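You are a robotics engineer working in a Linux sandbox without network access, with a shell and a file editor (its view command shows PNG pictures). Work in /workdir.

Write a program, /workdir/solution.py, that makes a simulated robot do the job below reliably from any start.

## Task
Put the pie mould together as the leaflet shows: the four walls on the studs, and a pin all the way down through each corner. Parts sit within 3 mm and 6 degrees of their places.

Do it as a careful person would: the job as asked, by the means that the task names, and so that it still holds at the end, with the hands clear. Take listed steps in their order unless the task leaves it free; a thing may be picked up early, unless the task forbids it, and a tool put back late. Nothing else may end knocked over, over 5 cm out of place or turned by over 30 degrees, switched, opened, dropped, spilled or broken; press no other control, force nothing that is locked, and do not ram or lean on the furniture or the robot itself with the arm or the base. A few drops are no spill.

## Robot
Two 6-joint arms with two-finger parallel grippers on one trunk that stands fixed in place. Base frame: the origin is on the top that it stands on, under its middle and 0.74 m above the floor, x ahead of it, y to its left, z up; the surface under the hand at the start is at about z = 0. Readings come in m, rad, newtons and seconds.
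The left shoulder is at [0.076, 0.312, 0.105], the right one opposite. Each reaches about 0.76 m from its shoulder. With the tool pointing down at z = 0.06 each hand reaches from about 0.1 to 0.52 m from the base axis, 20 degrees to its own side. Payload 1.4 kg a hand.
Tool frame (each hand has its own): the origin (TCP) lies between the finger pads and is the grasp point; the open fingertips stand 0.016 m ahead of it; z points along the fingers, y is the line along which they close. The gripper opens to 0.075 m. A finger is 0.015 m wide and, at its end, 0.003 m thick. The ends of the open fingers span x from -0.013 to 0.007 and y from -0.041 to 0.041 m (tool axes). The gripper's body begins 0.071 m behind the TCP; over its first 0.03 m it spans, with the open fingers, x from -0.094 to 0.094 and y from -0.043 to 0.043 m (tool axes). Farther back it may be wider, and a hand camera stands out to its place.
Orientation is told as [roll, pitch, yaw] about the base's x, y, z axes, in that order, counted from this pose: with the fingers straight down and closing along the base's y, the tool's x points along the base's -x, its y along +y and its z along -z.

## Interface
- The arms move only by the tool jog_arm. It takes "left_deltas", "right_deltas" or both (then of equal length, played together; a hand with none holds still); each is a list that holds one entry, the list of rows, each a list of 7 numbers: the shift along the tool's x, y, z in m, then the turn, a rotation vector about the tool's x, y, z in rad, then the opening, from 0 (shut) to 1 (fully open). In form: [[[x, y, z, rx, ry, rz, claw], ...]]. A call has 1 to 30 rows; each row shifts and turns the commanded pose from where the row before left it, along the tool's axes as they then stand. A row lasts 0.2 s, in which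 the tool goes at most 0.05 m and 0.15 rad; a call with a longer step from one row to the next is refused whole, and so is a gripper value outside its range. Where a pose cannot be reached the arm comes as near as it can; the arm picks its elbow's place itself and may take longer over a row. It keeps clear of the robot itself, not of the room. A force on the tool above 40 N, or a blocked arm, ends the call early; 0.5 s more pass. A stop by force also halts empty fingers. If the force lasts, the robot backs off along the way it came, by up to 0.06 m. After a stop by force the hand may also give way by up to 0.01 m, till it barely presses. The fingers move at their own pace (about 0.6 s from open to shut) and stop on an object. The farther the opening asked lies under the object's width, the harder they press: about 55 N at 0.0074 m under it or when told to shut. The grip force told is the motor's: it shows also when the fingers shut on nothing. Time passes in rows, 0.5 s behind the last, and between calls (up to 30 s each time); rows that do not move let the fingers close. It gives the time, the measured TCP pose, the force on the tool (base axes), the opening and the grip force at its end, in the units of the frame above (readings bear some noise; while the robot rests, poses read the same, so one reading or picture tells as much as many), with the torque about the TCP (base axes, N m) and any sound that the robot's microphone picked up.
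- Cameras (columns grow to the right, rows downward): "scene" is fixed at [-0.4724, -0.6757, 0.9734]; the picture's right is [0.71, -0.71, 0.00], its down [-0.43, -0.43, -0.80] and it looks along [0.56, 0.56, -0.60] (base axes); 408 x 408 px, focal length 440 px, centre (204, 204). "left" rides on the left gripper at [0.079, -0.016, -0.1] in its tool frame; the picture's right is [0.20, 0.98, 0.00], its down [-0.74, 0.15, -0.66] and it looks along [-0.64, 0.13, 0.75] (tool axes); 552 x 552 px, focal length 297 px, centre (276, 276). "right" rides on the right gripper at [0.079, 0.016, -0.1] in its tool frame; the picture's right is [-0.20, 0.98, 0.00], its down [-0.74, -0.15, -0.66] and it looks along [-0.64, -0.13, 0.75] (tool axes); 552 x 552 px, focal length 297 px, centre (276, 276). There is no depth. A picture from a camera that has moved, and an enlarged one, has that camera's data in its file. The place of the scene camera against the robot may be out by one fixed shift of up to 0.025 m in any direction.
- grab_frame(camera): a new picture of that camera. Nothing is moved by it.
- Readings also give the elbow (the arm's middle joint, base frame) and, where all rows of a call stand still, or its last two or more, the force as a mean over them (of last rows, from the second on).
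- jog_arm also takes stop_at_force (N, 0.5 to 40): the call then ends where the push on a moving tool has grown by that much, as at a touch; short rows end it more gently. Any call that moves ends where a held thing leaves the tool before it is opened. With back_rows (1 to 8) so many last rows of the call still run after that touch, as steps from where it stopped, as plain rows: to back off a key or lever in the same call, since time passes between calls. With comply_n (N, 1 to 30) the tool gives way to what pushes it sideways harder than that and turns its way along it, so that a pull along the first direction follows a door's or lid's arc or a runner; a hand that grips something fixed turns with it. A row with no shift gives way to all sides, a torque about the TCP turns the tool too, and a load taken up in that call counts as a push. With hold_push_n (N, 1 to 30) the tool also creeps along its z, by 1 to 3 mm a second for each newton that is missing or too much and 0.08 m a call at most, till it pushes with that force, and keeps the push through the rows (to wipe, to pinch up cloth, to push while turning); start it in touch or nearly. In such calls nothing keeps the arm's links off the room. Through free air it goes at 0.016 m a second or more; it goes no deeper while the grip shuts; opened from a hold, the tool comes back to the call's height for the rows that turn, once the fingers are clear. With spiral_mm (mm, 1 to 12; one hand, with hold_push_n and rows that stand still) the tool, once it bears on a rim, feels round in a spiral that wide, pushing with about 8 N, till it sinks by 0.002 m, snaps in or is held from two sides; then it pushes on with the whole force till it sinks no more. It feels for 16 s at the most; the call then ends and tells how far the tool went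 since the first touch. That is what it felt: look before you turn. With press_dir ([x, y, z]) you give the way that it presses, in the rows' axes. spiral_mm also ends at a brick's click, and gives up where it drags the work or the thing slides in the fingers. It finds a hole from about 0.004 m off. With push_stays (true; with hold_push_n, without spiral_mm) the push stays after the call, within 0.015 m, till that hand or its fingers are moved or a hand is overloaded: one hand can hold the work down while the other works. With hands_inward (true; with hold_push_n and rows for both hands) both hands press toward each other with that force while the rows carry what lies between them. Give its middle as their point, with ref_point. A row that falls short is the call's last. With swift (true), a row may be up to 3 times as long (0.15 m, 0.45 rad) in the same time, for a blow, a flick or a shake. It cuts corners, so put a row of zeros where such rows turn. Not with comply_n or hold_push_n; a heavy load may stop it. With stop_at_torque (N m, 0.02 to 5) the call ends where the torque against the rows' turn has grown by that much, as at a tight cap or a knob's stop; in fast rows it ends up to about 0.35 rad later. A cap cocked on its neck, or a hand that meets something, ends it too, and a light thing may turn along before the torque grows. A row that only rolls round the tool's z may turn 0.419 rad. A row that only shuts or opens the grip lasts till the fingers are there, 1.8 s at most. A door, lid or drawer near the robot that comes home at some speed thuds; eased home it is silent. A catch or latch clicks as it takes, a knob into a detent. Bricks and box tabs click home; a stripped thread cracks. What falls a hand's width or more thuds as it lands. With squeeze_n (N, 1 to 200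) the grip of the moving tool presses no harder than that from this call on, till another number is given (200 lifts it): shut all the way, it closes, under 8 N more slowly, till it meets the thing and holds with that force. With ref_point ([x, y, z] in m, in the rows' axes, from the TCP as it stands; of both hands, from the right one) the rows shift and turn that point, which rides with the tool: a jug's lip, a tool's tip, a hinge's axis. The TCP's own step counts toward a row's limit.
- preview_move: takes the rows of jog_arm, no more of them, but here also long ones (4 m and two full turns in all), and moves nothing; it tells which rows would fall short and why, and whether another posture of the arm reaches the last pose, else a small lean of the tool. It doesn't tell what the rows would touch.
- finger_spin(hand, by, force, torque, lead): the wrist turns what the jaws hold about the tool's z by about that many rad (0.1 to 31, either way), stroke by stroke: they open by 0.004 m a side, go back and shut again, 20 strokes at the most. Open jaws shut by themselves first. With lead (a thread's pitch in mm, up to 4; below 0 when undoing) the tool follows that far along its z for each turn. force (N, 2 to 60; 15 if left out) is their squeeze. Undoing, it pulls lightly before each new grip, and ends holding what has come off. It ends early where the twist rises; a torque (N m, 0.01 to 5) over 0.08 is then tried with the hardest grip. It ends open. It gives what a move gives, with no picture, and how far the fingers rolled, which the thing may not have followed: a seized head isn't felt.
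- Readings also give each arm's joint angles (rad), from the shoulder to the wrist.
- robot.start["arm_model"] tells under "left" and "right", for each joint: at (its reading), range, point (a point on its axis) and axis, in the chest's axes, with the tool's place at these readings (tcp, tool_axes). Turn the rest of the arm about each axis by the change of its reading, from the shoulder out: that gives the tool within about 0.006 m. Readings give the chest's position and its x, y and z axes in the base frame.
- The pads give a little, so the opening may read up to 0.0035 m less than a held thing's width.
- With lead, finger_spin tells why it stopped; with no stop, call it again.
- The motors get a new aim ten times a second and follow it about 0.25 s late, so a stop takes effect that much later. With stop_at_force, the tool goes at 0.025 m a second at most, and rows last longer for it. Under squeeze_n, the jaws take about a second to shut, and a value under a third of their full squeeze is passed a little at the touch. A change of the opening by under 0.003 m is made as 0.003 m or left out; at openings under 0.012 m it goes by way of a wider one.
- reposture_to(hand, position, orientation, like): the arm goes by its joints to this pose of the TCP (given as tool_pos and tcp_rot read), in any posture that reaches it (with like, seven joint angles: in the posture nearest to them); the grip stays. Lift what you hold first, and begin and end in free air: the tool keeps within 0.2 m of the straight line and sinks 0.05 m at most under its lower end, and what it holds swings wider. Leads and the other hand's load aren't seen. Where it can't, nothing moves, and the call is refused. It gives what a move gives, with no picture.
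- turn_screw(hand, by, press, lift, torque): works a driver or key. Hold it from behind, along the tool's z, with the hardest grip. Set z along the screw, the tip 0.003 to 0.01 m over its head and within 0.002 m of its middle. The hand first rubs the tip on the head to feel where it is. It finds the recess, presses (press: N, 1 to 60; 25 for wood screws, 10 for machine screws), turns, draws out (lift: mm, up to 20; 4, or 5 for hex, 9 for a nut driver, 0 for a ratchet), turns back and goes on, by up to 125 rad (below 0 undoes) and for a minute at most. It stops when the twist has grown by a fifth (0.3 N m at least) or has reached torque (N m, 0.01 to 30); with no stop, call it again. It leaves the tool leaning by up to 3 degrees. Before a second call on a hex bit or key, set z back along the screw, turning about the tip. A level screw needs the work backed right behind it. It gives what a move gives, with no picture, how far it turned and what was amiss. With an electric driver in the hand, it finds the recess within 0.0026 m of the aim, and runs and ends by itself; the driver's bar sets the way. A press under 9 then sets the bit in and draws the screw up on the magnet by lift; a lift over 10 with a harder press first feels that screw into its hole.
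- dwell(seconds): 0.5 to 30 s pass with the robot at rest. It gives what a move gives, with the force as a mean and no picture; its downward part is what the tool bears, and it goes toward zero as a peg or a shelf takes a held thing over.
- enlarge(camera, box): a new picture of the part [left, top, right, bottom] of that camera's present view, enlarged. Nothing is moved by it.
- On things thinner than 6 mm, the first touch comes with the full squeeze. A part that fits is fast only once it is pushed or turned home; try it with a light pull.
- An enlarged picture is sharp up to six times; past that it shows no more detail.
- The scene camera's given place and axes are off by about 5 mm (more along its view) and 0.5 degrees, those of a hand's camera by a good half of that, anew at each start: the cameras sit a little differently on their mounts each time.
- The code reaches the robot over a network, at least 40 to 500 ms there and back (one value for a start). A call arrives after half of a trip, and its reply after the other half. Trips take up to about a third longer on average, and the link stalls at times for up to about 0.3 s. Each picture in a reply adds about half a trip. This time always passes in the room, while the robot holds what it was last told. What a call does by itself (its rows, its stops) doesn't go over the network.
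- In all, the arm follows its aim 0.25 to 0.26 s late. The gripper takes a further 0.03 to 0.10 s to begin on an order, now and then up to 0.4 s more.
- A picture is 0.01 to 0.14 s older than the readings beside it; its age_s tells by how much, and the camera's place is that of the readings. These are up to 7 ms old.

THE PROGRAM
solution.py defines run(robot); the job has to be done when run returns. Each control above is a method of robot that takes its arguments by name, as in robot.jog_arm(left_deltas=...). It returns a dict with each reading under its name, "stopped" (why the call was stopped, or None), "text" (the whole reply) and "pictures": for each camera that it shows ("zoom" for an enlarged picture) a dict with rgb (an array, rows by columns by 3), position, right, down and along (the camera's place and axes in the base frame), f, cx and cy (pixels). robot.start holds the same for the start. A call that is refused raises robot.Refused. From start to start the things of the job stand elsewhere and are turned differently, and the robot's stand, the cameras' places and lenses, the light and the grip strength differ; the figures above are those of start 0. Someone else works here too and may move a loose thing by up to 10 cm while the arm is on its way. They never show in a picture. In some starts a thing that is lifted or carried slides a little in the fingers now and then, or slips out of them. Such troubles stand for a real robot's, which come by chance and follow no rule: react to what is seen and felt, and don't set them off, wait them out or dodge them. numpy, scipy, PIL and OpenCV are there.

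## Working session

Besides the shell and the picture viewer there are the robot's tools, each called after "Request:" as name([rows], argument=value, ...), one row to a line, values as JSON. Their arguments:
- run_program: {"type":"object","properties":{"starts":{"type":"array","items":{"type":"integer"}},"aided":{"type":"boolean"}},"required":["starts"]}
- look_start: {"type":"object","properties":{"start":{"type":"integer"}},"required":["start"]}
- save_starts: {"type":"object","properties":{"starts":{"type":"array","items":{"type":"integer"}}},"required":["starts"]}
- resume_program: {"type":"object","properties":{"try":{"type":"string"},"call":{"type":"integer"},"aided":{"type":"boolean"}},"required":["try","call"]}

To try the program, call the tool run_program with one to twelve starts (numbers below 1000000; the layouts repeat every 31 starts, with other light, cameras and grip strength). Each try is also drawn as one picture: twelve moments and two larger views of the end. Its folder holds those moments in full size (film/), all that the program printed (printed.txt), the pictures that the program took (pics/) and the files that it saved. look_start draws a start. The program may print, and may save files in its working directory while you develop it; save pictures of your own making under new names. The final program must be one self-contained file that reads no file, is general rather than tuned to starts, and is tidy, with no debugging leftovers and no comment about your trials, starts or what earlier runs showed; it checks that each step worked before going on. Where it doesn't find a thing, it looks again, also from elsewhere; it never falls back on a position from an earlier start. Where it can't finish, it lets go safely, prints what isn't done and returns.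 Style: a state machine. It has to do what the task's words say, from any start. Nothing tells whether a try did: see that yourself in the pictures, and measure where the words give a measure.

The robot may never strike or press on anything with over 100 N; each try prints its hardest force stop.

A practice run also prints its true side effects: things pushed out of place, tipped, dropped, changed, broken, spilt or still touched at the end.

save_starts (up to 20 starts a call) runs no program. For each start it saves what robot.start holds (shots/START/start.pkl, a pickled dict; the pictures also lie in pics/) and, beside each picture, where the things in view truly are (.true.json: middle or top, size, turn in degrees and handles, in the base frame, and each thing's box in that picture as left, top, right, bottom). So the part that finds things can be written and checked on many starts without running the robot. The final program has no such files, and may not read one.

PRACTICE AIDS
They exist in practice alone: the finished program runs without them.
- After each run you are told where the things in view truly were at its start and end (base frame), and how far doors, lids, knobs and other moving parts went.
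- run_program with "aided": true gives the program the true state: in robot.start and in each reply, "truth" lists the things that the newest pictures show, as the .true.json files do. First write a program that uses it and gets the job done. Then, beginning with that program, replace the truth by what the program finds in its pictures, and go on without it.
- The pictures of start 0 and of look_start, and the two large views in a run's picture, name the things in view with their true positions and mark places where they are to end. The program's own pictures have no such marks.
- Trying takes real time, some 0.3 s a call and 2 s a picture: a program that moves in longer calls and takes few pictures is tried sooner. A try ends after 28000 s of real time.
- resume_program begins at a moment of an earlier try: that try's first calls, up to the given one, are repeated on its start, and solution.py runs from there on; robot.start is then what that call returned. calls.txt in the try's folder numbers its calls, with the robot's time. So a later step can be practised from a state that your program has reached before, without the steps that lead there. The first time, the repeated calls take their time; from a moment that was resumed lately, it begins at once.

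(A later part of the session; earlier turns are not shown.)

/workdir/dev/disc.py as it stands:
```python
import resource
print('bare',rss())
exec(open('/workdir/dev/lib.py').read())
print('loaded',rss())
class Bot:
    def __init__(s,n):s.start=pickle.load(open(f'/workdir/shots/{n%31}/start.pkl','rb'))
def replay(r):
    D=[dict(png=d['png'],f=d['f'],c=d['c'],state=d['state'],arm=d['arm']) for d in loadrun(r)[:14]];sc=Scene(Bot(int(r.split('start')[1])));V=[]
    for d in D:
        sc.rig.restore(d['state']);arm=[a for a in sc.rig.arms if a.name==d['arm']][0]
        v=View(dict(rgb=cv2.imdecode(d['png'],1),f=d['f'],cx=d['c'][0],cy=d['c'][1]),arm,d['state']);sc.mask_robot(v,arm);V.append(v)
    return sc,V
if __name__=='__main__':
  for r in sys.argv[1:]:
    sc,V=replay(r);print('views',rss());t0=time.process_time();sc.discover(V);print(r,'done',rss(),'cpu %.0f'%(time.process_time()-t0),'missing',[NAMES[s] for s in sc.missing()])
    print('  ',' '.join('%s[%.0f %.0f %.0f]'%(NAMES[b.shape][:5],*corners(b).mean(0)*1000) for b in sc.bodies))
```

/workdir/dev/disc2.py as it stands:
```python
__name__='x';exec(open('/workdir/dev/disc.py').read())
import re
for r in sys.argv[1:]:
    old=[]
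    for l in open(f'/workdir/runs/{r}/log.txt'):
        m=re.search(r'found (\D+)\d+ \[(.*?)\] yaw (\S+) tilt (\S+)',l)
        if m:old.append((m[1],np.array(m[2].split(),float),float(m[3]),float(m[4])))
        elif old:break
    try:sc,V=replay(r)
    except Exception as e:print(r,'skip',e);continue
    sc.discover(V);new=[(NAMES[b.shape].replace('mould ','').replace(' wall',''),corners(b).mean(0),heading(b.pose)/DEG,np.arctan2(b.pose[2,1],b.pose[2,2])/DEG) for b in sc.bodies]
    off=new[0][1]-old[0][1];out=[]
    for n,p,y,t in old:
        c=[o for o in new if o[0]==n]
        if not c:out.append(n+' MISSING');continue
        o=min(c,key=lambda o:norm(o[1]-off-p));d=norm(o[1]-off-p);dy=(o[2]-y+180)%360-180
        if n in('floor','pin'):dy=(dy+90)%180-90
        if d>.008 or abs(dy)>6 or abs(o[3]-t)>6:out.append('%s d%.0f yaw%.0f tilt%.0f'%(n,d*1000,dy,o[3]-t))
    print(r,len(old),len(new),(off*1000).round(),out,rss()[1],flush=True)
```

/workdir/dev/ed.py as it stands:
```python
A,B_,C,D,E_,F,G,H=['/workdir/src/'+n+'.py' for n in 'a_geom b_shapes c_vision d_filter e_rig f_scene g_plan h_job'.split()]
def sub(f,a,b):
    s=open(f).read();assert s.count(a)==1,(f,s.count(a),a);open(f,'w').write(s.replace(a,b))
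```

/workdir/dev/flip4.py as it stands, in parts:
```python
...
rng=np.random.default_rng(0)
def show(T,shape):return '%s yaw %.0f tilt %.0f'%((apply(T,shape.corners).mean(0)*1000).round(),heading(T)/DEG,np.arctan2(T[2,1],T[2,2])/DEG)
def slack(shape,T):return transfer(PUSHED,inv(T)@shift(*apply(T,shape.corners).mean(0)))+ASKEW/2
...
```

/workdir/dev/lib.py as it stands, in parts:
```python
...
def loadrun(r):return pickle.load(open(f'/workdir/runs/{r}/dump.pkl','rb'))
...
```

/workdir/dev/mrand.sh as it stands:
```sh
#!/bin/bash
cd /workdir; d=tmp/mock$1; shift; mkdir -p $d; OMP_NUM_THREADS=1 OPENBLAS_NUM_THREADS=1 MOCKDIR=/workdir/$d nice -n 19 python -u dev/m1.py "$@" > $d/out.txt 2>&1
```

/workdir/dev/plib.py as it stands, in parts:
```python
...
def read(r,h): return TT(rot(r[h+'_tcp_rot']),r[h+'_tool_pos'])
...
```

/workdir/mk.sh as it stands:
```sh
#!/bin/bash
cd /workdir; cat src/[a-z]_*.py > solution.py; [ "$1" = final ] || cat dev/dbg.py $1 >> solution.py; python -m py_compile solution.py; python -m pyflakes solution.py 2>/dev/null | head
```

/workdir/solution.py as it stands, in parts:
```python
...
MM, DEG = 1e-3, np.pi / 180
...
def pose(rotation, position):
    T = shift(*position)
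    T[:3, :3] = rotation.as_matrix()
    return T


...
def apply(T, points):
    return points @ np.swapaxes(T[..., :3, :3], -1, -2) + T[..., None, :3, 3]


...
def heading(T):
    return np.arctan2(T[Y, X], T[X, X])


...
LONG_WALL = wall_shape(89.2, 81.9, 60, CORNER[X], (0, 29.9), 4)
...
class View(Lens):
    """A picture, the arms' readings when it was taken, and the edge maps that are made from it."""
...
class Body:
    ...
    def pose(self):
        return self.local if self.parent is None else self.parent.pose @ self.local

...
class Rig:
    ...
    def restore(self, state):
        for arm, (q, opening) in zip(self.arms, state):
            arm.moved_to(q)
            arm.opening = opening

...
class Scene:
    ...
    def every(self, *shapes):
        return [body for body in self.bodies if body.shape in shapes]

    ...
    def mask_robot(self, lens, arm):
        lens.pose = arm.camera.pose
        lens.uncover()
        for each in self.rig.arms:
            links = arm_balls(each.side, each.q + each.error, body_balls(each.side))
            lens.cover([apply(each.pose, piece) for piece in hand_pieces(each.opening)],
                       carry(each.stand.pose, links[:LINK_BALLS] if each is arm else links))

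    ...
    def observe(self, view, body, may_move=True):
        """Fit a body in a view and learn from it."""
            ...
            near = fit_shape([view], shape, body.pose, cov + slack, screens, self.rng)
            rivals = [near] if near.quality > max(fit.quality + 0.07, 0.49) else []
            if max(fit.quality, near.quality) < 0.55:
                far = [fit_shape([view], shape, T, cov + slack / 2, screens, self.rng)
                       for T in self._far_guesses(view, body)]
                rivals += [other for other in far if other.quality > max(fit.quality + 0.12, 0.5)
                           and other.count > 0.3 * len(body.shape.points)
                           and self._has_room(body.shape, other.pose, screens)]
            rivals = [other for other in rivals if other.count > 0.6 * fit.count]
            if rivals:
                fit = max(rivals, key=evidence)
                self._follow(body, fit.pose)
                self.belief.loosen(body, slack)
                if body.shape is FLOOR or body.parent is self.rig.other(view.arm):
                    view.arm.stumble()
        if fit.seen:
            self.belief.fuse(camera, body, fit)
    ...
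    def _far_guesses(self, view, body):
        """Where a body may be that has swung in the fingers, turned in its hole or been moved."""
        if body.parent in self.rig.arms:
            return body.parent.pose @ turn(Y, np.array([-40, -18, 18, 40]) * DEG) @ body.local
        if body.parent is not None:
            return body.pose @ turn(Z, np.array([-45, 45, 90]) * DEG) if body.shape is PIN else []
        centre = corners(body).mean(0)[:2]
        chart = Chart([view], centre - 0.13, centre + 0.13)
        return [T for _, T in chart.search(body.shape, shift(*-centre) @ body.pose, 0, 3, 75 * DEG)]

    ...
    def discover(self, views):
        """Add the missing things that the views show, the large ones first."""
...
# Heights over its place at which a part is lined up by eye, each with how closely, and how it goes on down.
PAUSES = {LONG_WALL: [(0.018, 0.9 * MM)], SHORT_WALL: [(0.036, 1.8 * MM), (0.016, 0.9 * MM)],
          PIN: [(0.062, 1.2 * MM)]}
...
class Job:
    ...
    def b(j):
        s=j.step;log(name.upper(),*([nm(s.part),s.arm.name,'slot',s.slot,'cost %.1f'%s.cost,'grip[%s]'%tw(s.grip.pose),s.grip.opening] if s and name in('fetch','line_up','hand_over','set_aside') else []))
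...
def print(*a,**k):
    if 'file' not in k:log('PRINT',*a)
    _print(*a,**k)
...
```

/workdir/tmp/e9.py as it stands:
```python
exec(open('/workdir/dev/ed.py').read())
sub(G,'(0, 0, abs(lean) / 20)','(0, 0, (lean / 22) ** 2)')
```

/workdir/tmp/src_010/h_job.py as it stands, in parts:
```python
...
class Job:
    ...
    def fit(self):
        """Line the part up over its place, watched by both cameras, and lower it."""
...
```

```bash
cd /workdir; python - <<'E'
exec(open('/workdir/dev/ed.py').read())
sub(F,"other.count > 0.6 * fit.count","other.count > 0.5 * fit.count")
sub(H,"[(0.036, 1.8 * MM), (0.016, 0.9 * MM)]","[(0.036, 1.3 * MM), (0.016, 0.9 * MM)]")
sub(F,'''"""Where a body may be that has swung in the fingers, turned in its hole or been moved."""''','''"""Where a body may be that has swung in the fingers, turned in its hole, been moved or mistaken."""''')
E
./mk.sh final; awk 'length>110' solution.py | wc -l
n=$(grep -n "missed the pin" runs/035_start198/log.txt | head -1 | cut -d: -f1); sed -n $((n-16)),$((n+16))p runs/035_start198/log.txt | cut -c1-150
n=$(grep -n "does not go down" runs/035_start212/log.txt | head -1 | cut -d: -f1); sed -n $((n-24)),$((n+3))p runs/035_start212/log.txt | cut -c1-150
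(timeout 300 dev/mrand.sh A 2 &  timeout 300 dev/mrand.sh B 9 & wait); tail -5 tmp/mockA/out.txt tmp/mockB/out.txt
```

```text
0
 527.2    route l 1 [ 0.8  -0.5   1.85  1.45  0.    0.  ]
 535.6    route r 1 [1.19 0.38 1.72 0.12 0.01 1.14]
 539.9    v80 r x2.0 parts board1 q0.46 n143 d[0.8 2.5 3.7 0.3 -0.0 -0.2] 
 539.9    v80 r x2.0 pin10 q0.49 n73 d[2.2 -0.2 0.5 -0.4 0.7 -7.0] 
 539.9   grasp right pin10 grip[-7.8 0.0 8.4 0.0 135.0 0.0] 0.026 up
 539.9    route r 1 [ 1.16  0.59  1.19  0.53 -0.25 -0.23]
 545.2    v81 r x1.0 pin10 q0.72 n58 d[1.7 -2.4 2.9 0.3 -0.2 2.8] 
 548.2    glide r miss [1.5 0.2 2. ] 0.6deg F [-1. -2. -1.]
 549.8    glide r miss [1.2 0.8 1.5] 0.3deg F [1. 1. 1.]
 551.5    glide r miss [ 0.3 -0.1 -1.1] 0.3deg F [1. 1. 1.]
 554.1    glide r miss [2.  0.1 1.7] 0.4deg F [-4. -9. -3.]
 555.7    glide r miss [1.9 0.  0.4] 0.2deg F [-1. -4. -1.]
 557.3    glide r miss [ 0.   0.8 -0.7] 0.3deg F [2. 2. 1.]
 559.0    grip r 0 -> 0.0082 53.0
 560.6    grip r 0.026 -> 0.0261 0.0
 563.1    glide r miss [-0.8  0.5 -4.5] 0.5deg F [1. 4. 1.]
 563.1 PRINT Setback in fetch: the fingers missed the pin.
 563.1 RECOVER
 563.1 INSPECT
 563.1    route r 1 [-0.8  -0.5   1.85  1.45 -0.   -0.  ]
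 569.4    route l 1 [-0.58  0.33  1.35  1.09  0.68 -1.99]
 575.8    v82 l x1.6 floor0 q0.62 n915 d[-1.3 -0.5 0.6 0.1 -0.2 0.1] 
 575.8    sits v82 long4 True q0.64 n144 d[0.1 -0.7 -0.1 -1.0 0.1 0.0] spin 180
 575.8    sits v82 short5 True q0.71 n176 d[0.5 -1.3 2.2 -0.6 -0.6 -0.5] spin 90
 575.8    sits v82 long6 True q0.72 n231 d[0.5 -0.2 0.8 -0.5 -1.1 0.2] spin 0
 575.8    sits v82 short7 True q0.69 n195 d[-0.9 -0.7 2.0 -0.0 0.4 0.3] spin -90
 575.8    sits v82 pin8 True q0.65 n48 d[0.1 -0.2 1.3 -0.1 -0.1 3.4] spin 180
 575.8    sits v82 pin9 True q0.68 n53 d[-0.4 0.1 -0.4 0.9 0.1 -1.9] spin 180
 575.8 FETCH pin10 right slot 3 cost 2.4 grip[-7.8 0.0 8.4 0.0 135.0 0.0] 0.026
 575.8    route l 1 [ 0.8  -0.5   1.85  1.45  0.    0.  ]
 582.6    route r 1 [ 1.1   0.48  1.13  0.97 -0.1   1.62]
 589.4    v83 r x2.4 parts board1 q0.60 n136 d[0.5 1.8 1.4 0.2 -0.1 -0.1] 
 589.4    v83 r x2.4 pin10 q0.61 n63 d[-1.1 -2.4 0.4 0.8 -0.8 -3.3] 
1750.1    glide l miss [ 1.   1.1 -1.3] 0.3deg F [-0.  2. -1.]
1751.5    glide l miss [ 1.8 -0.6  0.9] 0.3deg F [ 1. -0.  1.]
1753.0    glide l miss [ 1.   0.8 -1.7] 0.3deg F [ 0.  1. -0.]
1754.4    glide l miss [-0.3 -0.  -0.7] 0.2deg F [-2.  6. -3.]
1754.4    v310 r x2.0 floor0 q0.57 n282 d[0.5 0.1 0.6 0.3 0.1 0.2] 
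1754.4    v310 r x2.0 short4 q0.69 n101 d[-0.1 0.1 0.0 0.1 0.0 0.0] 
1754.4    v310 r x2.0 long22 q0.62 n112 d[-0.2 0.2 0.2 0.2 -0.0 -0.0] 
1754.4    v310 r x2.0 pin11 q0.55 n48 d[-1.3 -0.3 0.1 0.0 -1.1 0.1] hold[-3.4 -1.1 -3.5 0.5 -4.0 0.1]
1754.4    v311 l x1.9 floor0 q0.64 n573 d[0.7 -0.0 0.2 -0.1 0.0 -0.1] 
1754.4    v311 l x1.9 short4 q0.70 n176 d[0.1 0.1 0.2 -0.1 -0.2 0.0] 
1754.4    v311 l x1.9 long22 q0.74 n213 d[0.2 0.1 -0.1 0.0 -0.0 -0.0] 
1754.4    v311 l x1.9 pin11 q0.57 n7 UNSEEN d[-0.0 0.1 -0.0 0.2 0.2 -0.0] hold[-3.2 -1.1 -3.6 0.5 -4.1 0.1]
1758.7    glide l miss [-0.3  0.2 -1.1] 0.4deg F [ 1.  3. -2.]
1760.1    glide l miss [-0.1  0.1  1. ] 0.3deg F [ 0. -1. -0.]
1760.1    v312 r x1.9 floor0 q0.58 n281 d[0.1 0.1 -0.0 -0.0 0.0 -0.1] 
1760.1    v312 r x1.9 short4 q0.70 n101 d[-0.1 -0.0 0.0 0.1 0.0 -0.0] 
1760.1    v312 r x1.9 long22 q0.60 n113 d[-0.1 0.2 0.0 0.1 -0.1 -0.0] 
1760.1    v312 r x1.9 pin11 q0.55 n48 d[-0.0 0.1 0.1 0.0 -0.5 0.1] hold[-3.2 -1.1 -3.6 0.5 -3.6 0.1]
1760.1    v313 l x1.9 floor0 q0.62 n545 d[-0.3 -0.0 -0.0 -0.1 0.1 0.0] 
1760.1    v313 l x1.9 short4 q0.66 n168 d[0.0 -0.1 0.1 -0.1 -0.1 0.1] 
1760.1    v313 l x1.9 long22 q0.74 n205 d[-0.0 -0.0 -0.1 -0.0 -0.1 0.0] 
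1760.1    v313 l x1.9 pin11 q0.46 n7 UNSEEN d[-0.3 0.0 0.1 0.2 0.1 -0.0] hold[-3.2 -1.1 -3.5 0.5 -3.7 0.1]
1760.1 LOWER
1765.4    glide l miss [-5.  -5.2 14.9] 2.7deg F [0. 0. 4.]
1765.4 PRINT Setback in lower: the pin does not go down.
1765.4 RECOVER
1765.4    route r 1 [-0.8  -0.5   1.85  1.45 -0.   -0.  ]
1771.9    glide l miss [-0.9 -0.1 -0.4] 0.1deg F [-0.  1. -2.]
tail: option used in invalid context -- 5
```

```bash
cd /workdir; cat src/a_geom.py | sed -n 1,60p; cat src/g_plan.py
```

```text
"""Put the pie mould together: the long walls, the short walls, then a pin through each corner.

The hand cameras find the parts by matching outline models to the edges in their pictures. One
Kalman filter keeps the parts' poses together with the arms' joint errors and the cameras' mounts,
so every look also corrects the arms. A planner picks the hand, the grip and a clear way. The state
machine at the end of the file does the job and checks each step by eye. Units: m and rad, but part
drawings are in mm.
"""
from collections import Counter
from contextlib import suppress
from dataclasses import dataclass
from functools import lru_cache, partial
from itertools import combinations, permutations, product

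import cv2
import numpy as np
from scipy.optimize import linear_sum_assignment
from scipy.spatial.distance import cdist
from scipy.spatial.transform import Rotation

MM, DEG = 1e-3, np.pi / 180
X, Y, Z = range(3)


# ------------------------------------------------------------------ poses (4 x 4, may be stacked)

def shift(x=0.0, y=0.0, z=0.0):
    T = np.zeros(np.broadcast(x, y, z).shape + (4, 4)) + np.eye(4)
    T[..., X, 3], T[..., Y, 3], T[..., Z, 3] = x, y, z
    return T


def turn(axis, angle):
    i, j = (axis + 1) % 3, (axis + 2) % 3
    T = np.zeros(np.shape(angle) + (4, 4)) + np.eye(4)
    T[..., i, i] = T[..., j, j] = np.cos(angle)
    T[..., j, i], T[..., i, j] = np.sin(angle), -np.sin(angle)
    return T


def pose(rotation, position):
    T = shift(*position)
    T[:3, :3] = rotation.as_matrix()
    return T


def from_twist(twist):
    return pose(Rotation.from_rotvec(twist[3:]), twist[:3])


def to_twist(T):
    return np.r_[T[:3, 3], Rotation.from_matrix(T[:3, :3]).as_rotvec()]


def inv(T):
    return np.linalg.inv(T)


def norm(v):
    return np.linalg.norm(v, axis=-1)


# ------------------------------------------------------------------ ways to hold the parts

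@dataclass(eq=False)
class Grip:
    """The tool's pose in a part's frame. Only an upright grip can put the part in its place."""
    pose: np.ndarray
    opening: float
    cost: float
    upright: bool = False
    grounded: bool = False  # the fingertips go down until they touch what the part lies on
    width: float = 3 * MM

    @property
    def doubt(self):
        """How far a part may be off in this grip; flat pads leave it free in their plane only."""
        loose = spread((2.5, 1.5, 4), (7, 4, 3)) if self.grounded else spread((2.5, 0.7, 2.5), (0.6, 3, 0.6))
        return transfer(loose, self.pose)

    def flat(self, T):
        """The part's pose in the tool's frame that is nearest to T and lies flat on the pads."""
        return from_twist(to_twist(T @ self.pose) * ALONG_PADS) @ inv(self.pose)


def tool_on(point, fingers, closing, lean):
    """A tool pose in a part's frame (mm), leaning by so many degrees in the plane of its pads."""
    axes = np.transpose([np.cross(closing, fingers), closing, fingers])
    return pose(Rotation.from_matrix(axes), np.multiply(point, MM)) @ turn(Y, lean * DEG)


def wall_grips(shape, places):
    """By the rim from above; for a lying wall, by the flange or from foot to rim."""
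    grips, tip = [], shift(z=-16 * MM)
    for x, way in product(places, (-1, 1)):
        for lean, depth, opening in product((15, 0, -15, -30, -45), (26, 19), (0.034, 0.018)):
            T = tool_on((x, 0.4, WALL_TOP - depth * np.cos(lean * DEG)), (0, 0, -1), (0, way, 0), lean)
            cost = abs(x) / 60 + abs(lean) / 45 + (26 - depth) / 20 + (0.034 - opening) * 50
            grips.append(Grip(T @ tip, opening, cost, upright=True))
        for lean, opening in product((0, -20, 15), (0.024, 0.014)):
            T = tool_on((x, 4.5, 1.5), (0, -1, 0), (0, 0, way), lean)
            grips.append(Grip(T @ tip, opening, abs(x) / 60 + abs(lean) / 30 + (0.024 - opening) * 60))
        for side, roll, depth, lean in product((-1, 1), (0, 5, 10), (0, 3, 6), (0, -20)):
            T = tool_on((x, 0.8 + side * depth, WALL_TOP), (0, side, 0), (0, 0, way), lean)
            rim = shift(x * MM, 0, WALL_TOP * MM)
            T = rim @ turn(X, side * roll * DEG) @ shift(z=-WALL_TOP * MM / 2) @ inv(rim) @ T
            cost = 0.6 + abs(x) / 60 + abs(lean) / 30 + (6 - depth) / 6 + abs(roll - 5 * (side + 1)) / 20
            grips.append(Grip(T @ tip, FULL_OPENING, cost, grounded=True, width=WALL_TOP * MM))
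    return [grip for grip in grips if knuckle_room(shape, grip) > 3.5 * MM]


def knuckle_room(shape, grip):
    balls = carry(grip.pose, np.vstack([finger_balls(grip.opening), finger_balls(grip.width)]))
    return (shape.distance(balls[:, :3], [2, 3, 5, 6]) - balls[:, 3]).min()


def ring_grips(closing, opening, width, cost):
    """From above, with the fingers closing along this axis of the ring."""
    grips = []
    for way, lean in product((-1, 1), (15, 0, -15, -30, -45)):
        T = tool_on((0, 0, (lean / 22) ** 2), (0, 0, -1), way * np.eye(3)[closing], lean)
        T, awkward = T @ shift(2.5 * MM, 0, -8.5 * MM), abs(lean) / 45 + 0.5 * (lean > 0)
        grips.append(Grip(T, opening, cost + awkward, upright=True, width=width))
    return grips


def pin_grips():
    """By the ring's faces; for a lying pin, by the shaft."""
    grips = ring_grips(Y, 0.026, 3 * MM, 0)
    for way, side, lean, z, opening in product((-1, 1), (-1, 1), (0, -20), (-27, -40, -53), (0.03, 0.014)):
        T = tool_on((0, side * 0.5, z), (0, side, 0), (way, 0, 0), lean) @ shift(z=-16 * MM)
        grips.append(Grip(T, opening, abs(lean) / 30 - (z + 27) / 40 + (0.03 - opening) * 40, grounded=True))
    return grips


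GRIPS = {LONG_WALL: wall_grips(LONG_WALL, (-40, -20, 0, 20, 40)),
         SHORT_WALL: wall_grips(SHORT_WALL, (-14, -7, 0, 7, 14)), PIN: pin_grips()}
TURNING_GRIPS = ring_grips(Y, 0.026, 3 * MM, 0) + ring_grips(X, 0.044, 0.023, 5)


# ------------------------------------------------------------------ planning

REST = np.array([0.8, -0.5, 1.85, 1.45, 0, 0])
POLE_RADIUS, LINK_MARGIN, OTHER_ARM_MARGIN, ROUTE_MARGIN = 0.055, 0.012, 0.03, 0.025
STAND_OFF, RELEASE = 0.05, 0.02
SIDESTEP = 0.006  # a short wall comes down so far outside its place, to clear the long walls' ends
DETOUR, SPUN = 10.0, 4.0  # costs of a new grip on the way, and of a ring that has to be turned later
LIFT = {LONG_WALL: 0.055, SHORT_WALL: 0.055, PIN: 0.065}
# Heights over its place at which a part arrives, and from which it goes straight down.
HOVER = {LONG_WALL: 0.07, SHORT_WALL: 0.08, PIN: 0.085}
APPROACH = {LONG_WALL: 0.034, SHORT_WALL: 0.052, PIN: 0.078}


def mirrored(arm, q):
    return q * (arm.side, 1, 1, 1, arm.side, arm.side)


def spin_cost(shape, place):
    """0, except for a pin whose ring doesn't lie along the mould as in the leaflet."""
    across = abs(np.sin(heading(place)))
    return SPUN + 2 * across if shape is PIN and across > 0.09 else 0


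def backed(T, *shares):
    """The tool drawn back along its fingers by shares of the stand-off, along a new first axis."""
    return np.array([T @ shift(z=-share * STAND_OFF) for share in shares])


def tipped(arm, tools):
    """Tool poses, tipped outward by up to 12 degrees where elbow or wrist would be near their limits."""
    x, y, z = np.moveaxis(tools[..., :3, 3], -1, 0)
    hinges = shift(x, y, z) @ turn(Z, np.arctan2(y - arm.side * SHOULDER[Y], x - SHOULDER[X]))
    for _ in range(4):
        q = arm.solve(tools)
        easy = (q[..., 2] > JOINT_LOW[2] + 0.15) & (q[..., 3] < JOINT_HIGH[3] - 0.04)
        tools = hinges @ turn(Y, np.where(easy, 0, -3 * DEG)) @ inv(hinges) @ tools
    return tools


def pick_way(arm, shape, tools, upright=False):
    """The tool at the grip, near it, at its stand-off and lifted; a standing wall can tip along."""
    way = np.array([*backed(tools, 0, 0.64, 1), shift(z=LIFT[shape]) @ tools])
    if shape in WALLS:
        way = tipped(arm, way)
        way[0] = np.where(np.array(upright)[..., None, None], way[0], tools)
    return way


def in_batches(function, items, size=30):
    """The same as function(items), in less memory."""
    return np.concatenate([function(items[i:i + size]) for i in range(0, max(len(items), 1), size)])


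def ball_gaps(balls, others):
    """For each of the balls, the distance to the nearest of the others."""
    low, high = (others[:, :3] - others[:, 3:]).min(0), (others[:, :3] + others[:, 3:]).max(0)
    gaps = norm(balls[..., :3] - np.clip(balls[..., :3], low, high)) - balls[..., 3]
    near = gaps < 0.05
    gaps[near] = (cdist(balls[near][:, :3], others[:, :3]) - others[:, 3]).min(1) - balls[near][:, 3]
    return gaps


def body_gaps(balls, bodies):
    """For each set of balls, its distances to the table and to each of the bodies."""
    gaps = [balls[..., Z]]
    for body in bodies:
        own = apply(inv(body.pose), balls[..., :3].reshape(-1, 3)).reshape(balls[..., :3].shape)
        gaps.append(norm(own - np.clip(own, *body.shape.extent)))
        near = gaps[-1] - balls[..., 3] < 0.04
        gaps[-1][near] = body.shape.distance(own[near])
    return np.stack([(gap - balls[..., 3]).min(-1) for gap in gaps], -1)


def strain(postures):
    """Cost of going through postures (first axis) near the joints' limits."""
    room = np.maximum(joint_room(postures).min(0), 0)
    return np.where(room > 0.005, 1.5 * np.exp(-room / 0.1) + 6 * np.exp(-room / 0.012), np.inf)


def squeeze(gap, least):
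    """Cost of passing so near to something."""
    return np.where(gap > least, 2 * np.exp(-np.maximum(gap - least, 0) / 0.004), np.inf)


@dataclass
class Step:
    """Which arm takes which part, by which grip, to which slot."""
    cost: float
    part: Body
    slot: int
    arm: Arm
    grip: Grip
    setbacks: int = 0


class Planner:
    """Chooses grips, places and viewpoints, and finds free ways between postures."""

    def __init__(self, scene):
        self.scene, self.rig, self.rng = scene, scene.rig, scene.rng
        self.daring = 0.0  # by how much the fingers' margins are cut where nothing else will do
        self.caution = 0.0  # how much more room the robot has shown that it wants around itself
        self.dislike = {grip: 0.0 for grips in GRIPS.values() for grip in grips}

    def discourage(self, shape, failed):
        """Make a grip that has failed dearer, and those like it."""
        for grip in GRIPS[shape]:
            far, angle = size_of(inv(failed.pose) @ grip.pose)
            self.dislike[grip] += 0.7 * np.exp(-far / 0.02 - angle / 0.3)

    def own_gaps(self, arm, hand, postures):
        """For each posture, how far the hand is from its own upper arm and foot."""
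        balls = arm_balls(arm.side, postures, hand)
        upper, hand = balls[:, None, :len(UPPER_ARM)], balls[:, LINK_BALLS:]
        foot = norm(hand[..., :3] - (SHOULDER[X], SHOULDER[Y] * arm.side, FOOT_HEIGHT)) - FOOT_RADIUS
        upper = (norm(hand[:, :, None, :3] - upper[..., :3]) - upper[..., 3]).min(2)
        return (np.minimum(foot, upper) - hand[..., 3]).min(1, initial=1) - self.caution

    def each_gap(self, arm, postures, hand, bodies, others=None):
        """For each posture, how far arm and hand are from each body, the robot and other balls."""
        balls = arm.balls(postures, hand)
        balls[:, :LINK_BALLS, 3] += LINK_MARGIN
        balls = balls[:, len(UPPER_ARM):]
        robot = norm(balls[..., :2]) - balls[..., 3] - POLE_RADIUS
        if others is not None:
            robot = np.minimum(robot, ball_gaps(balls, others))
        return np.c_[body_gaps(balls, bodies), robot.min(1), self.own_gaps(arm, hand[::2], postures)]

    def gaps(self, arm, postures, *obstacles):
        return in_batches(lambda some: self.each_gap(arm, some, *obstacles).min(1), postures)

    def volume(self, arm, postures=None):
        """Balls that fill an arm, as it stands or in any of the postures."""
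        balls = arm.balls(arm.q[None] if postures is None else postures, arm.hand())
        balls[:, :LINK_BALLS, 3] += OTHER_ARM_MARGIN + self.caution
        return balls.reshape(-1, 4)

    def route(self, arm, goal):
        """Postures that lead to the goal through free air."""
        start, hand, others = self.rig.aimed(arm), arm.hand(), self.volume(self.rig.other(arm))
        bodies, ends = self.scene.besides(arm.load), np.array([start, goal])
        tools, end_gaps = forward(arm.side, ends), self.each_gap(arm, ends, hand, bodies, others)
        raised = np.vstack([shift(z=0.04) @ tools, shift(z=0.09) @ tools, tools @ shift(z=-0.06)])
        nodes = np.vstack([
            inverse(arm.side, raised), ends - (0, 0.3, 0, 0, 0, 0), ends - (0, 0, 0.3, 0.3, 0, 0),
            np.where((1, 0, 0, 0, 1, 1), ends, REST), mirrored(arm, REST),
            np.linspace(start, goal, 50) + self.rng.normal((0, -0.2, -0.1, 0, 0, 0), 0.35, (50, 6))])
        nodes = nodes[joint_room(nodes) > 0.03]
        nodes = np.vstack([ends, nodes[self.gaps(arm, nodes, hand, bodies, others) > ROUTE_MARGIN]])
        lengths = cdist(*[nodes * (3, 3, 2.5, 1.5, 1.5, 0.8)] * 2)

        @lru_cache(None)
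        def boldness(i, j):
            """0 if the stretch keeps its full margin, 1 if it keeps a small one, else 2."""
            postures = np.linspace(nodes[i], nodes[j], int(lengths[i, j] / 0.08) + 3)
            away = norm(forward(arm.side, postures)[:, None, :3, 3] - tools[:, :3, 3])[..., None]
            gaps = self.each_gap(arm, postures, hand, bodies, others)
            full = np.minimum(ROUTE_MARGIN, (np.minimum(end_gaps, 0.8 * end_gaps) - MM + 0.2 * away).min(1))
            small = np.minimum(ROUTE_MARGIN / 2, (end_gaps - 4 * MM + 0.05 * away).min(1))
            return 0 if (gaps > full).all() else 1 if (gaps > small).all() else 2

        paths = [(0, *stops, 1) for count in range(3) for stops in permutations(range(2, len(nodes)), count)]
        paths.sort(key=lambda path: lengths[path[:-1], path[1:]].sum())
        for allowed, path in product((0, 1), paths):
            if all(boldness(i, j) <= allowed for i, j in zip(path, path[1:])):
                return nodes[list(path[1:])]
        raise NoWay(f'the {arm.name} arm has no free way')

    def _passage(self, arm, tools, openings, least, bodies):
        """Cost of each of several ways (tool poses along the first axis) that keep the least gaps."""
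        postures, other = arm.solve(tools), self.rig.other(arm)
        costs, parked = strain(postures), self.volume(other, mirrored(other, REST)[None])
        openings, least = np.broadcast_to(openings, costs.shape), np.broadcast_to(least, tools.shape[:2])
        for opening in set(openings[costs < np.inf]):
            these = np.flatnonzero((costs < np.inf) & (openings == opening))
            hand, some = hand_balls(arm.side, opening), postures[:, these].reshape(-1, 6)
            gaps = self.gaps(arm, some, hand, bodies, parked).reshape(len(tools), -1)
            own = in_batches(partial(self.own_gaps, arm, hand), some).reshape(len(tools), -1).min(0)
            tight = squeeze(gaps + self.daring, least[:, these]) * np.where(least[:, these] > 0, 1, 0.2)
            costs[these] += tight.max(0) + 8 * np.exp(-own / 0.009)
        return costs

    def pick_costs(self, arm, part, at):
        """For each of the part's grips, the cost of picking it up from this pose."""
        grips = GRIPS[part.shape]
        tools = at @ np.array([grip.pose for grip in grips])
        ways = pick_way(arm, part.shape, tools, [grip.upright for grip in grips])
        # Fingertips may touch what the part lies on, but shortly before they have to be free.
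        ways = np.insert(ways, 1, ways[0] @ shift(z=-0.01), 0)
        least = np.full(ways.shape[:2], 1.5 * MM)
        least[0, [grip.grounded for grip in grips]] = -2 * MM
        costs = self._passage(arm, ways, [grip.opening for grip in grips], least, self.scene.besides(part))
        # The hand's camera stands to one side of the fingers, and should see a wall's flange.
        blind = [grip.upright and part.shape in WALLS and grip.pose[Y, Y] * arm.side > 0 for grip in grips]
        costs += np.array([grip.cost + self.dislike[grip] for grip in grips]) + 0.2 * np.array(blind)
        costs += 10 * norm((ways[0] - tools)[:, :3, Z])
        return np.where(tools[:, Z, Z] < -0.5, costs, np.inf)

    def put_costs(self, arm, part, holds, places, opening=RELEASE, least=2 * MM):
        """Costs of putting a part at places, with the tool at holds in its frame (broadcast)."""
        aside = places @ shift(y=SIDESTEP * (part.shape is SHORT_WALL)) @ holds
        ways = np.array([*backed(places @ holds, 0, 1), shift(z=APPROACH[part.shape]) @ aside,
                         tipped(arm, shift(z=HOVER[part.shape]) @ aside)])
        size, ways = ways.shape[1:-2], ways.reshape(4, -1, 4, 4)
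        return self._passage(arm, ways, opening, least, self.scene.besides(part)).reshape(size)

    def slot_costs(self, arm, part, slot, holds):
        """The least cost for each of the holds, and the part's pose in the floor's frame for it."""
        places = SLOTS[part.shape][slot] @ (SPINS if part.shape is PIN else SPINS[:1])
        costs = self.put_costs(arm, part, holds[:, None], self.scene.floor.pose @ places)
        costs += np.array([spin_cost(part.shape, place) for place in places])
        return costs.min(1), places[costs.argmin(1)]

    def grip_costs(self, arm, part, slot):
        """For each of the part's grips, the cost of putting it into the slot."""
        grips = GRIPS[part.shape]
        upright = np.array([grip.upright for grip in grips])
        costs = np.full(len(grips), np.inf)
        costs[upright] = self.slot_costs(arm, part, slot, np.array([grip.pose for grip in grips])[upright])[0]
        return costs

    def steps(self, parts, slots):
        """For each part and slot the possible steps, cheapest first; some need a new grip on the way."""
        grips, steps = GRIPS[parts[0].shape], {pair: [] for pair in product(parts, slots)}
        detours = np.array([DETOUR if grip.upright else DETOUR + 3 for grip in grips])
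        for arm in self.rig.arms:
            puts = {slot: np.minimum(self.grip_costs(arm, parts[0], slot), detours) for slot in slots}
            picks = {part: self.pick_costs(arm, part, part.pose) for part in parts}
            for (part, slot), own in steps.items():
                own += [Step(cost, part, slot, arm, grip)
                        for cost, grip in zip(picks[part] + puts[slot], grips) if cost < np.inf]
                own.sort(key=lambda step: step.cost)
        return steps

    def next_step(self, parts, slots):
        """Share the slots out among the parts, and begin with the easiest."""
        for self.daring in (0, 2 * MM, 5 * MM):
            steps = self.steps(parts, slots)
            table = np.array([[min([99] + [step.cost for step in steps[part, slot]]) for slot in slots]
                              for part in parts])
            for i, j in sorted(zip(*linear_sum_assignment(table)), key=lambda pair: table[pair]):
                for step in steps[parts[i], slots[j]][:8]:
                    if step.grip.upright or self.meeting(step, step.grip.pose):
                        return step
        return None

    def turning(self, pin):
        """The arm, the grip and the angle for the first of the turns that set a ring right, if any do."""
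        angles = np.unique([*(np.linspace(0, np.pi, 13) - heading(pin.local) % np.pi), 0])
        options, bodies = list(product(self.rig.arms, TURNING_GRIPS)), self.scene.besides(pin)
        ways = {grip: backed(pin.pose @ turn(Z, angles) @ grip.pose, 0, 0.64, 1) for grip in TURNING_GRIPS}
        for self.daring in (0, 2 * MM):
            costs = np.array([grip.cost + self._passage(arm, ways[grip], grip.opening, 1.5 * MM, bodies)
                              for arm, grip in options])
            turns = np.array([[costs[:, min(i, j):max(i, j) + 1].max(1) + 3 + abs(a - b)
                               for j, b in enumerate(angles)] for i, a in enumerate(angles)])
            remaining = np.r_[0, np.full(len(angles) - 2, np.inf), 0]
            for _ in range(2):
                remaining = np.minimum(remaining, (turns.min(2) + remaining).min(1))
            totals = turns[abs(angles).argmin()] + remaining[:, None]
            if totals.min() < np.inf:
                end, choice = np.unravel_index(totals.argmin(), totals.shape)
                return *options[choice], angles[end]
        return None

    def meeting(self, step, hold):
        """A posture in which the step's arm can pass the part on, and the other hand's grip for it."""
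        giver, taker, part = step.arm, self.rig.other(step.arm), step.part
        bodies, giving = self.scene.besides(part), hand_balls(giver.side, step.grip.width)
        leaving = carry(backed(hold, 0, 0.4), hand_balls(giver.side, step.grip.width + 0.012))
        leaving = np.vstack([carry(hold, giving), *leaving])
        laden = np.vstack([giving, carry(inv(hold), part.shape.balls)])
        postures = self.rng.uniform(JOINT_LOW, JOINT_HIGH, (60000, 6))
        places = in_batches(giver.pose_at, postures, 5000) @ inv(hold)
        places = places[(abs(places[:, :3, 3] - (0.34, 0, 0.2)) < (0.14, 0.22, 0.1)).all(1)]
        places = places[strain(giver.solve(backed(places @ hold, 0, 1))) < np.inf]
        own = giver.solve(backed(places @ hold, 0, 1))
        clear = np.min([self.gaps(giver, postures, laden, bodies) for postures in own], 0) > 0.03
        places, own = places[clear], own[:, clear]
        effort, options = strain(own) + 5 * places[:, Z, 3], []
        for grip, put in zip(GRIPS[part.shape], self.grip_costs(taker, part, step.slot)):
            if grip.upright:
                way = backed(grip.pose, 0, 0.4, 1)
                taking = [carry(way, hand_balls(taker.side, gap)) for gap in (grip.opening, grip.width)]
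                cost = grip.cost + self.dislike[grip] + min(put, DETOUR)
                cost += squeeze(ball_gaps(np.array(taking), leaving).min(), 4 * MM)
                if cost < np.inf:
                    costs = cost + effort + strain(taker.solve(places @ way[:, None]))
                    options += [(costs[i], i, grip) for i in np.argsort(costs)[:20] if costs[i] < np.inf]
        failures = np.zeros(len(places))
        for _, i, grip in sorted(options, key=lambda option: option[0]):
            if failures[i] < 4:
                theirs = taker.solve(backed(places[i] @ grip.pose, 0, 1))
                taking = hand_balls(taker.side, grip.opening)
                gaps = [self.gaps(giver, own[:, i], laden, [], taker.balls(theirs[0], taking)[:LINK_BALLS]),
                        self.gaps(taker, theirs, taking, bodies, giver.balls(own[0, i], giving)[:LINK_BALLS])]
                if np.min(gaps) > 0.03:
                    return own[0, i], grip
                failures[i] += 1
        return None

    def landing(self, arm):
        """Where the held part comes to rest if the hand goes straight down."""
        drops, hand = shift(z=-np.arange(0, 0.5, 2 * MM)), carry(arm.pose, arm.hand())
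        gaps = in_batches(lambda some: body_gaps(carry(some, hand), self.scene.besides(arm.load)), drops)
        return drops[np.argmax(gaps.min(1) < 0)] @ arm.load.pose

    def free_posts(self, step):
        """Poses in which the held pin could stand in a post."""
        pins = [pin.pose[:3, 3] for pin in self.scene.every(PIN) if pin is not step.part]
        posts = [T for T in self.scene.posts() if all(norm(T[:3, 3] - pin) > 0.02 for pin in pins)]
        return np.reshape([T @ SPINS for T in posts], (-1, 4, 4))

    def free_spots(self, step):
        """Poses in which the held part could rest on the table or a board."""
        part, hold = step.part, inv(step.part.local)
        rests = [resting(part.shape, tilt) for tilt in (0, *TILTS[part.shape], -TILTS[PIN][0])]
        rest = min(rests, key=lambda T: (T @ hold)[Z, Z])
        x, y, angle = self.rng.uniform((0.17, -0.42, 0), (0.5, 0.42, 2 * np.pi), (3000, 3)).T
        places = shift(x, y) @ turn(Z, angle) @ rest
        for board in self.scene.every(*STANDS):
            on = (abs(apply(inv(board.pose) @ places, part.shape.corners)[..., :2]) < 0.12).all((1, 2))
            places[on, Z, 3] += board.pose[Z, 3] + BOARD_TOP * MM
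        places = places[strain(step.arm.solve(places @ hold)[None]) < 0.5]
        nudges = [inv(rest) @ shift(0.012 * i, 0.012 * j, 5 * MM) @ rest for i, j in QUADRANTS]
        around = np.insert(np.vstack([apply(T, part.shape.points[::12]) for T in nudges]), 3, 0, 1)
        gaps = in_batches(lambda some: body_gaps(carry(some, around), self.scene.besides(part)), places)
        return places[gaps.min(1) > 2 * MM][:60]

    def spare_place(self, step):
        """Where to put the held part down, if possible so that a new grip can take it to its slot."""
        part = step.part
        puts = {arm: self.grip_costs(arm, part, step.slot) for arm in self.rig.arms}
        for offer in [self.free_posts] * (part.shape is PIN) + [self.free_spots]:
            places = offer(step)
            margins = (step.grip.opening, -8 * MM) if step.grip.grounded else ()
            costs = self.put_costs(step.arm, part, inv(part.local), places, *margins)
            for i in np.flatnonzero(costs < 1.5):
                anew = min((self.pick_costs(arm, part, places[i]) + puts[arm]).min() for arm in puts)
                costs[i] += min(anew, 2 * DETOUR) - 3 * DETOUR
            if (costs < np.inf).any():
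                return places[costs.argmin()]
        raise Setback(f'there is no room to put the {NAMES[part.shape]} down')

    def viewpoints(self, arm, bodies, points, keep_off=None, shun=()):
        """The postures from which the arm's camera best tells where the bodies are around the points."""
        other = self.rig.other(arm)
        samples = self.rng.uniform((0, 105, 0, 10, 0.17, -1), (360, 170, 360, 28, 0.42, 1), (16000, 6))
        around, down, roll, up, far, askance = samples.T
        cameras = (shift(*points.mean(0)) @ turn(Z, around * DEG) @ turn(Y, down * DEG) @ shift(z=-far)
                   @ turn(Z, roll * DEG) @ turn(Y, 28 * askance ** 3 * DEG) @ turn(X, -up * DEG))
        postures = arm.solve(cameras @ inv(arm.camera.local))
        usable = joint_room(postures) > 0.04
        for place in shun:
            usable &= norm(cameras[:, :3, 3] - place) > 0.12
        postures = postures[usable]
        travel = norm((postures - arm.q) * (1, 1, 1, 0.7, 0.7, 0.4))
        order, free = np.argsort(travel + askance[usable] ** 4 + self.rng.uniform(0, 2, len(travel))), []
        obstacles = self.scene.besides(arm.load), self.volume(other, keep_off)
        while len(order) and len(free) < 25:
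            some, order = order[:250], order[250:]
            free += list(some[self.gaps(arm, postures[some], arm.hand(), *obstacles) > 0.035])
        known = [np.linalg.inv(spread(4, 4)) + 0.3 * told * (other.load is not None)
                 for told in self.scene.foresee(other, other.q, bodies)]
        levers = [adjoint(shift(*-point))[:3] for body in bodies for point in apply(inv(body.pose), points)]
        levers = np.reshape(levers, (len(bodies), len(points), 3, 6))

        def doubt(i):
            told = self.scene.foresee(arm, postures[i], bodies)
            variances = np.einsum('bnij,bjk,bnik->b', levers, np.linalg.inv(np.add(known, told)), levers)
            awkward = 2 * max(-0.5 - postures[i, 1], 0) + max(abs(postures[i, 0]) - 1.3, 0)
            return np.sqrt(variances).sum() * (1 + 0.08 * travel[i] + awkward)

        return postures[sorted(free[:45], key=doubt)[:6]]
```

```bash
cd /workdir; tail -n 5 tmp/mockA/out.txt; tail -n 5 tmp/mockB/out.txt; cat dev/m1.py
```

```text
The pie mould is put together.
2 sim 449 cpu 123 pics 100
The pie mould is put together.
9 sim 465 cpu 104 pics 104
exec(open('/workdir/dev/mock.py').read())
import os;os.chdir(os.environ.get('MOCKDIR','/workdir/tmp'));exec(open('/workdir/dev/dbg.py').read())
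G={}
wrap(Job,'reach_for',None,lambda j,arm,part,g:G.__setitem__(arm,g.width))
wrap(Job,'let_go',None,lambda j,arm,o:G.__setitem__(arm,0))
Scene.sits=lambda sc,v,p:(log('   spin',nm(p),round(heading(p.local)/DEG)),True)[1]
def selfgap(side,q,claw):
    q=q*(side,1,1,1,side,side);b=arm_balls(1,q,hand_balls(1,claw*.075));nf=len(finger_balls(.075));U=joint_frames(1,q)[1]@turn(Y,q[1])
    pts=np.vstack([apply(U,np.array([(0,y,z) for z in (0,.05,.1) for y in (-.02,.02)])),[(.06,.3,.035)]]);hb=b[LINK_BALLS:]
    d=cdist(hb[:,:3],pts)-hb[:,3:]-[.035,.035,.038,.038,.033,.033,.083]
    d[:20]+=.0073;d[20:nf]-=.012;d[nf:nf+16]-=.027
    return d.min()
class Bot:
    class Refused(Exception):pass
    def __init__(s,n):
        s.start=pickle.load(open(f'/workdir/shots/{n%31}/start.pkl','rb'));s.T={h:read_tool(s.start,h) for h in SIDES};s.w={h:.075 for h in SIDES};s.t=0
    def jog_arm(s,**k):
        for h in SIDES:
            for r in k.get(h+'_deltas',[[]])[0]:
                assert norm(np.array(r[:3]))<.05 and norm(np.array(r[3:6]))<.15;s.T[h]=s.T[h]@from_twist(np.array(r[:6]));s.w[h]=r[6]*.075
                g=selfgap(SIDES[h],inverse(SIDES[h],s.T[h]),r[6])
                o=[k for k in SIDES if k!=h][0];b1=arm_balls(SIDES[h],inverse(SIDES[h],s.T[h]),hand_balls(SIDES[h],s.w[h]));b2=arm_balls(SIDES[o],inverse(SIDES[o],s.T[o]),hand_balls(SIDES[o],s.w[o]))
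                d=cdist(b1[:,:3],b2[:,:3])-b1[:,3:]-b2[:,3];d=min(d[:LINK_BALLS].min(),d[:,:LINK_BALLS].min())
                if d<.04:log('   ARMS',h,round(d,3))
                if g<.004:log('   SELF',h,round(g,3),inverse(SIDES[h],s.T[h]).round(2))
        s.t+=.2*max(len(k.get(h+'_deltas',[[]])[0]) for h in SIDES)+.8;o=dict(stopped=None,time_s=s.t)
        for a in JOB.rig.arms:
            h=a.name;o.update({h+'_tool_pos':s.T[h][:3,3],h+'_tcp_rot':Rotation.from_matrix((s.T[h]@inv(TOOL_DOWN))[:3,:3]).as_euler('xyz'),h+'_grip_width':max(s.w[h],G.get(a,0)),h+'_contact_force':[0,0,0],h+'_gripper_force':0})
        return o
def picture(rig,arm,box=None):return rig.robot.start['pictures'][arm.name]
Rig.picture=picture
def observe(sc,v,b,slack=None):
    n=len(Outline(v,b.shape,b.pose,sc.besides(b)).weight);log('   see',v.arm.name[0],nm(b),n);return Fit(b.pose,0,0,1,n)
Scene.observe=observe
for n in map(int,sys.argv[1:]):
    def discover(sc,views):
        if not sc.bodies:
            for b in mock(n).bodies:sc.add(b.shape,b.pose,spread(1,1))
            for b in sc.every(PIN):sc.seat(b)
    Scene.discover=discover;Scene.missing=lambda sc:[] if sc.bodies else [FLOOR];log('=====',n);t0=time.time();B=Bot(n);run(B);_print(n,'sim',round(B.t),'cpu',round(time.time()-t0),'pics',len(DUMP));DUMP.clear()
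```

```bash
cd /workdir; cat > dev/flip5.py <<'E'
__name__='x';exec(open('/workdir/dev/disc.py').read())
def show(T,shape):return '%s yaw %.0f tilt %.0f'%((apply(T,shape.corners).mean(0)*1000).round(),heading(T)/DEG,np.arctan2(T[2,1],T[2,2])/DEG)
sc,V=replay('035_start212');tw=twins;twins=lambda *a:[];sc.discover(V);twins=tw
wall=max(sc.every(LONG_WALL),key=lambda b:b.pose[1,3]);print('before',show(wall.pose,LONG_WALL))
D=loadrun('035_start212')
for i in (23,24,25):
    d=D[i];sc.rig.restore(d['state']);arm=[a for a in sc.rig.arms if a.name==d['arm']][0]
    v=View(dict(rgb=cv2.imdecode(d['png'],1),f=d['f'],cx=d['c'][0],cy=d['c'][1]),arm,d['state']);sc.mask_robot(v,arm)
    f=sc.observe(v,wall);print(i,'q%.2f'%f.quality,f.seen,show(wall.pose,LONG_WALL))
E
export OMP_NUM_THREADS=1 OPENBLAS_NUM_THREADS=1
python dev/flip5.py > tmp/d1.txt 2>&1 & python dev/disc2.py 035_start212 035_start215 > tmp/d2.txt 2>&1; wait; cat tmp/d1.txt tmp/d2.txt
./mk.sh final; cp -r src tmp/src_036; cp solution.py tmp/solution_036.py; wc -l solution.py; grep -n -i "open(\|pickle\|truth\|debug\|start [0-9]\|TODO" solution.py; tail -5 solution.py; md5sum solution.py
```

```text
bare (10, 11)
loaded (96, 96)
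before [427. 272.  45.] yaw 70 tilt -14
23 q0.68 True [432. 268.  45.] yaw -110 tilt 1
24 q0.69 True [433. 269.  46.] yaw -110 tilt 1
25 q0.68 True [433. 269.  46.] yaw -110 tilt 1
bare (10, 11)
loaded (96, 95)
035_start212 12 12 [ 0. -0.  0.] ['long d8 yaw180 tilt15'] 252
035_start215 12 12 [ 1. -1. -0.] [] 252
2309 solution.py
                self.rig.glide(arm, way)


def run(robot):
    Job(robot).run()
1dc7124f3ae31b9429f6fd64e5ee5dd0  solution.py
```

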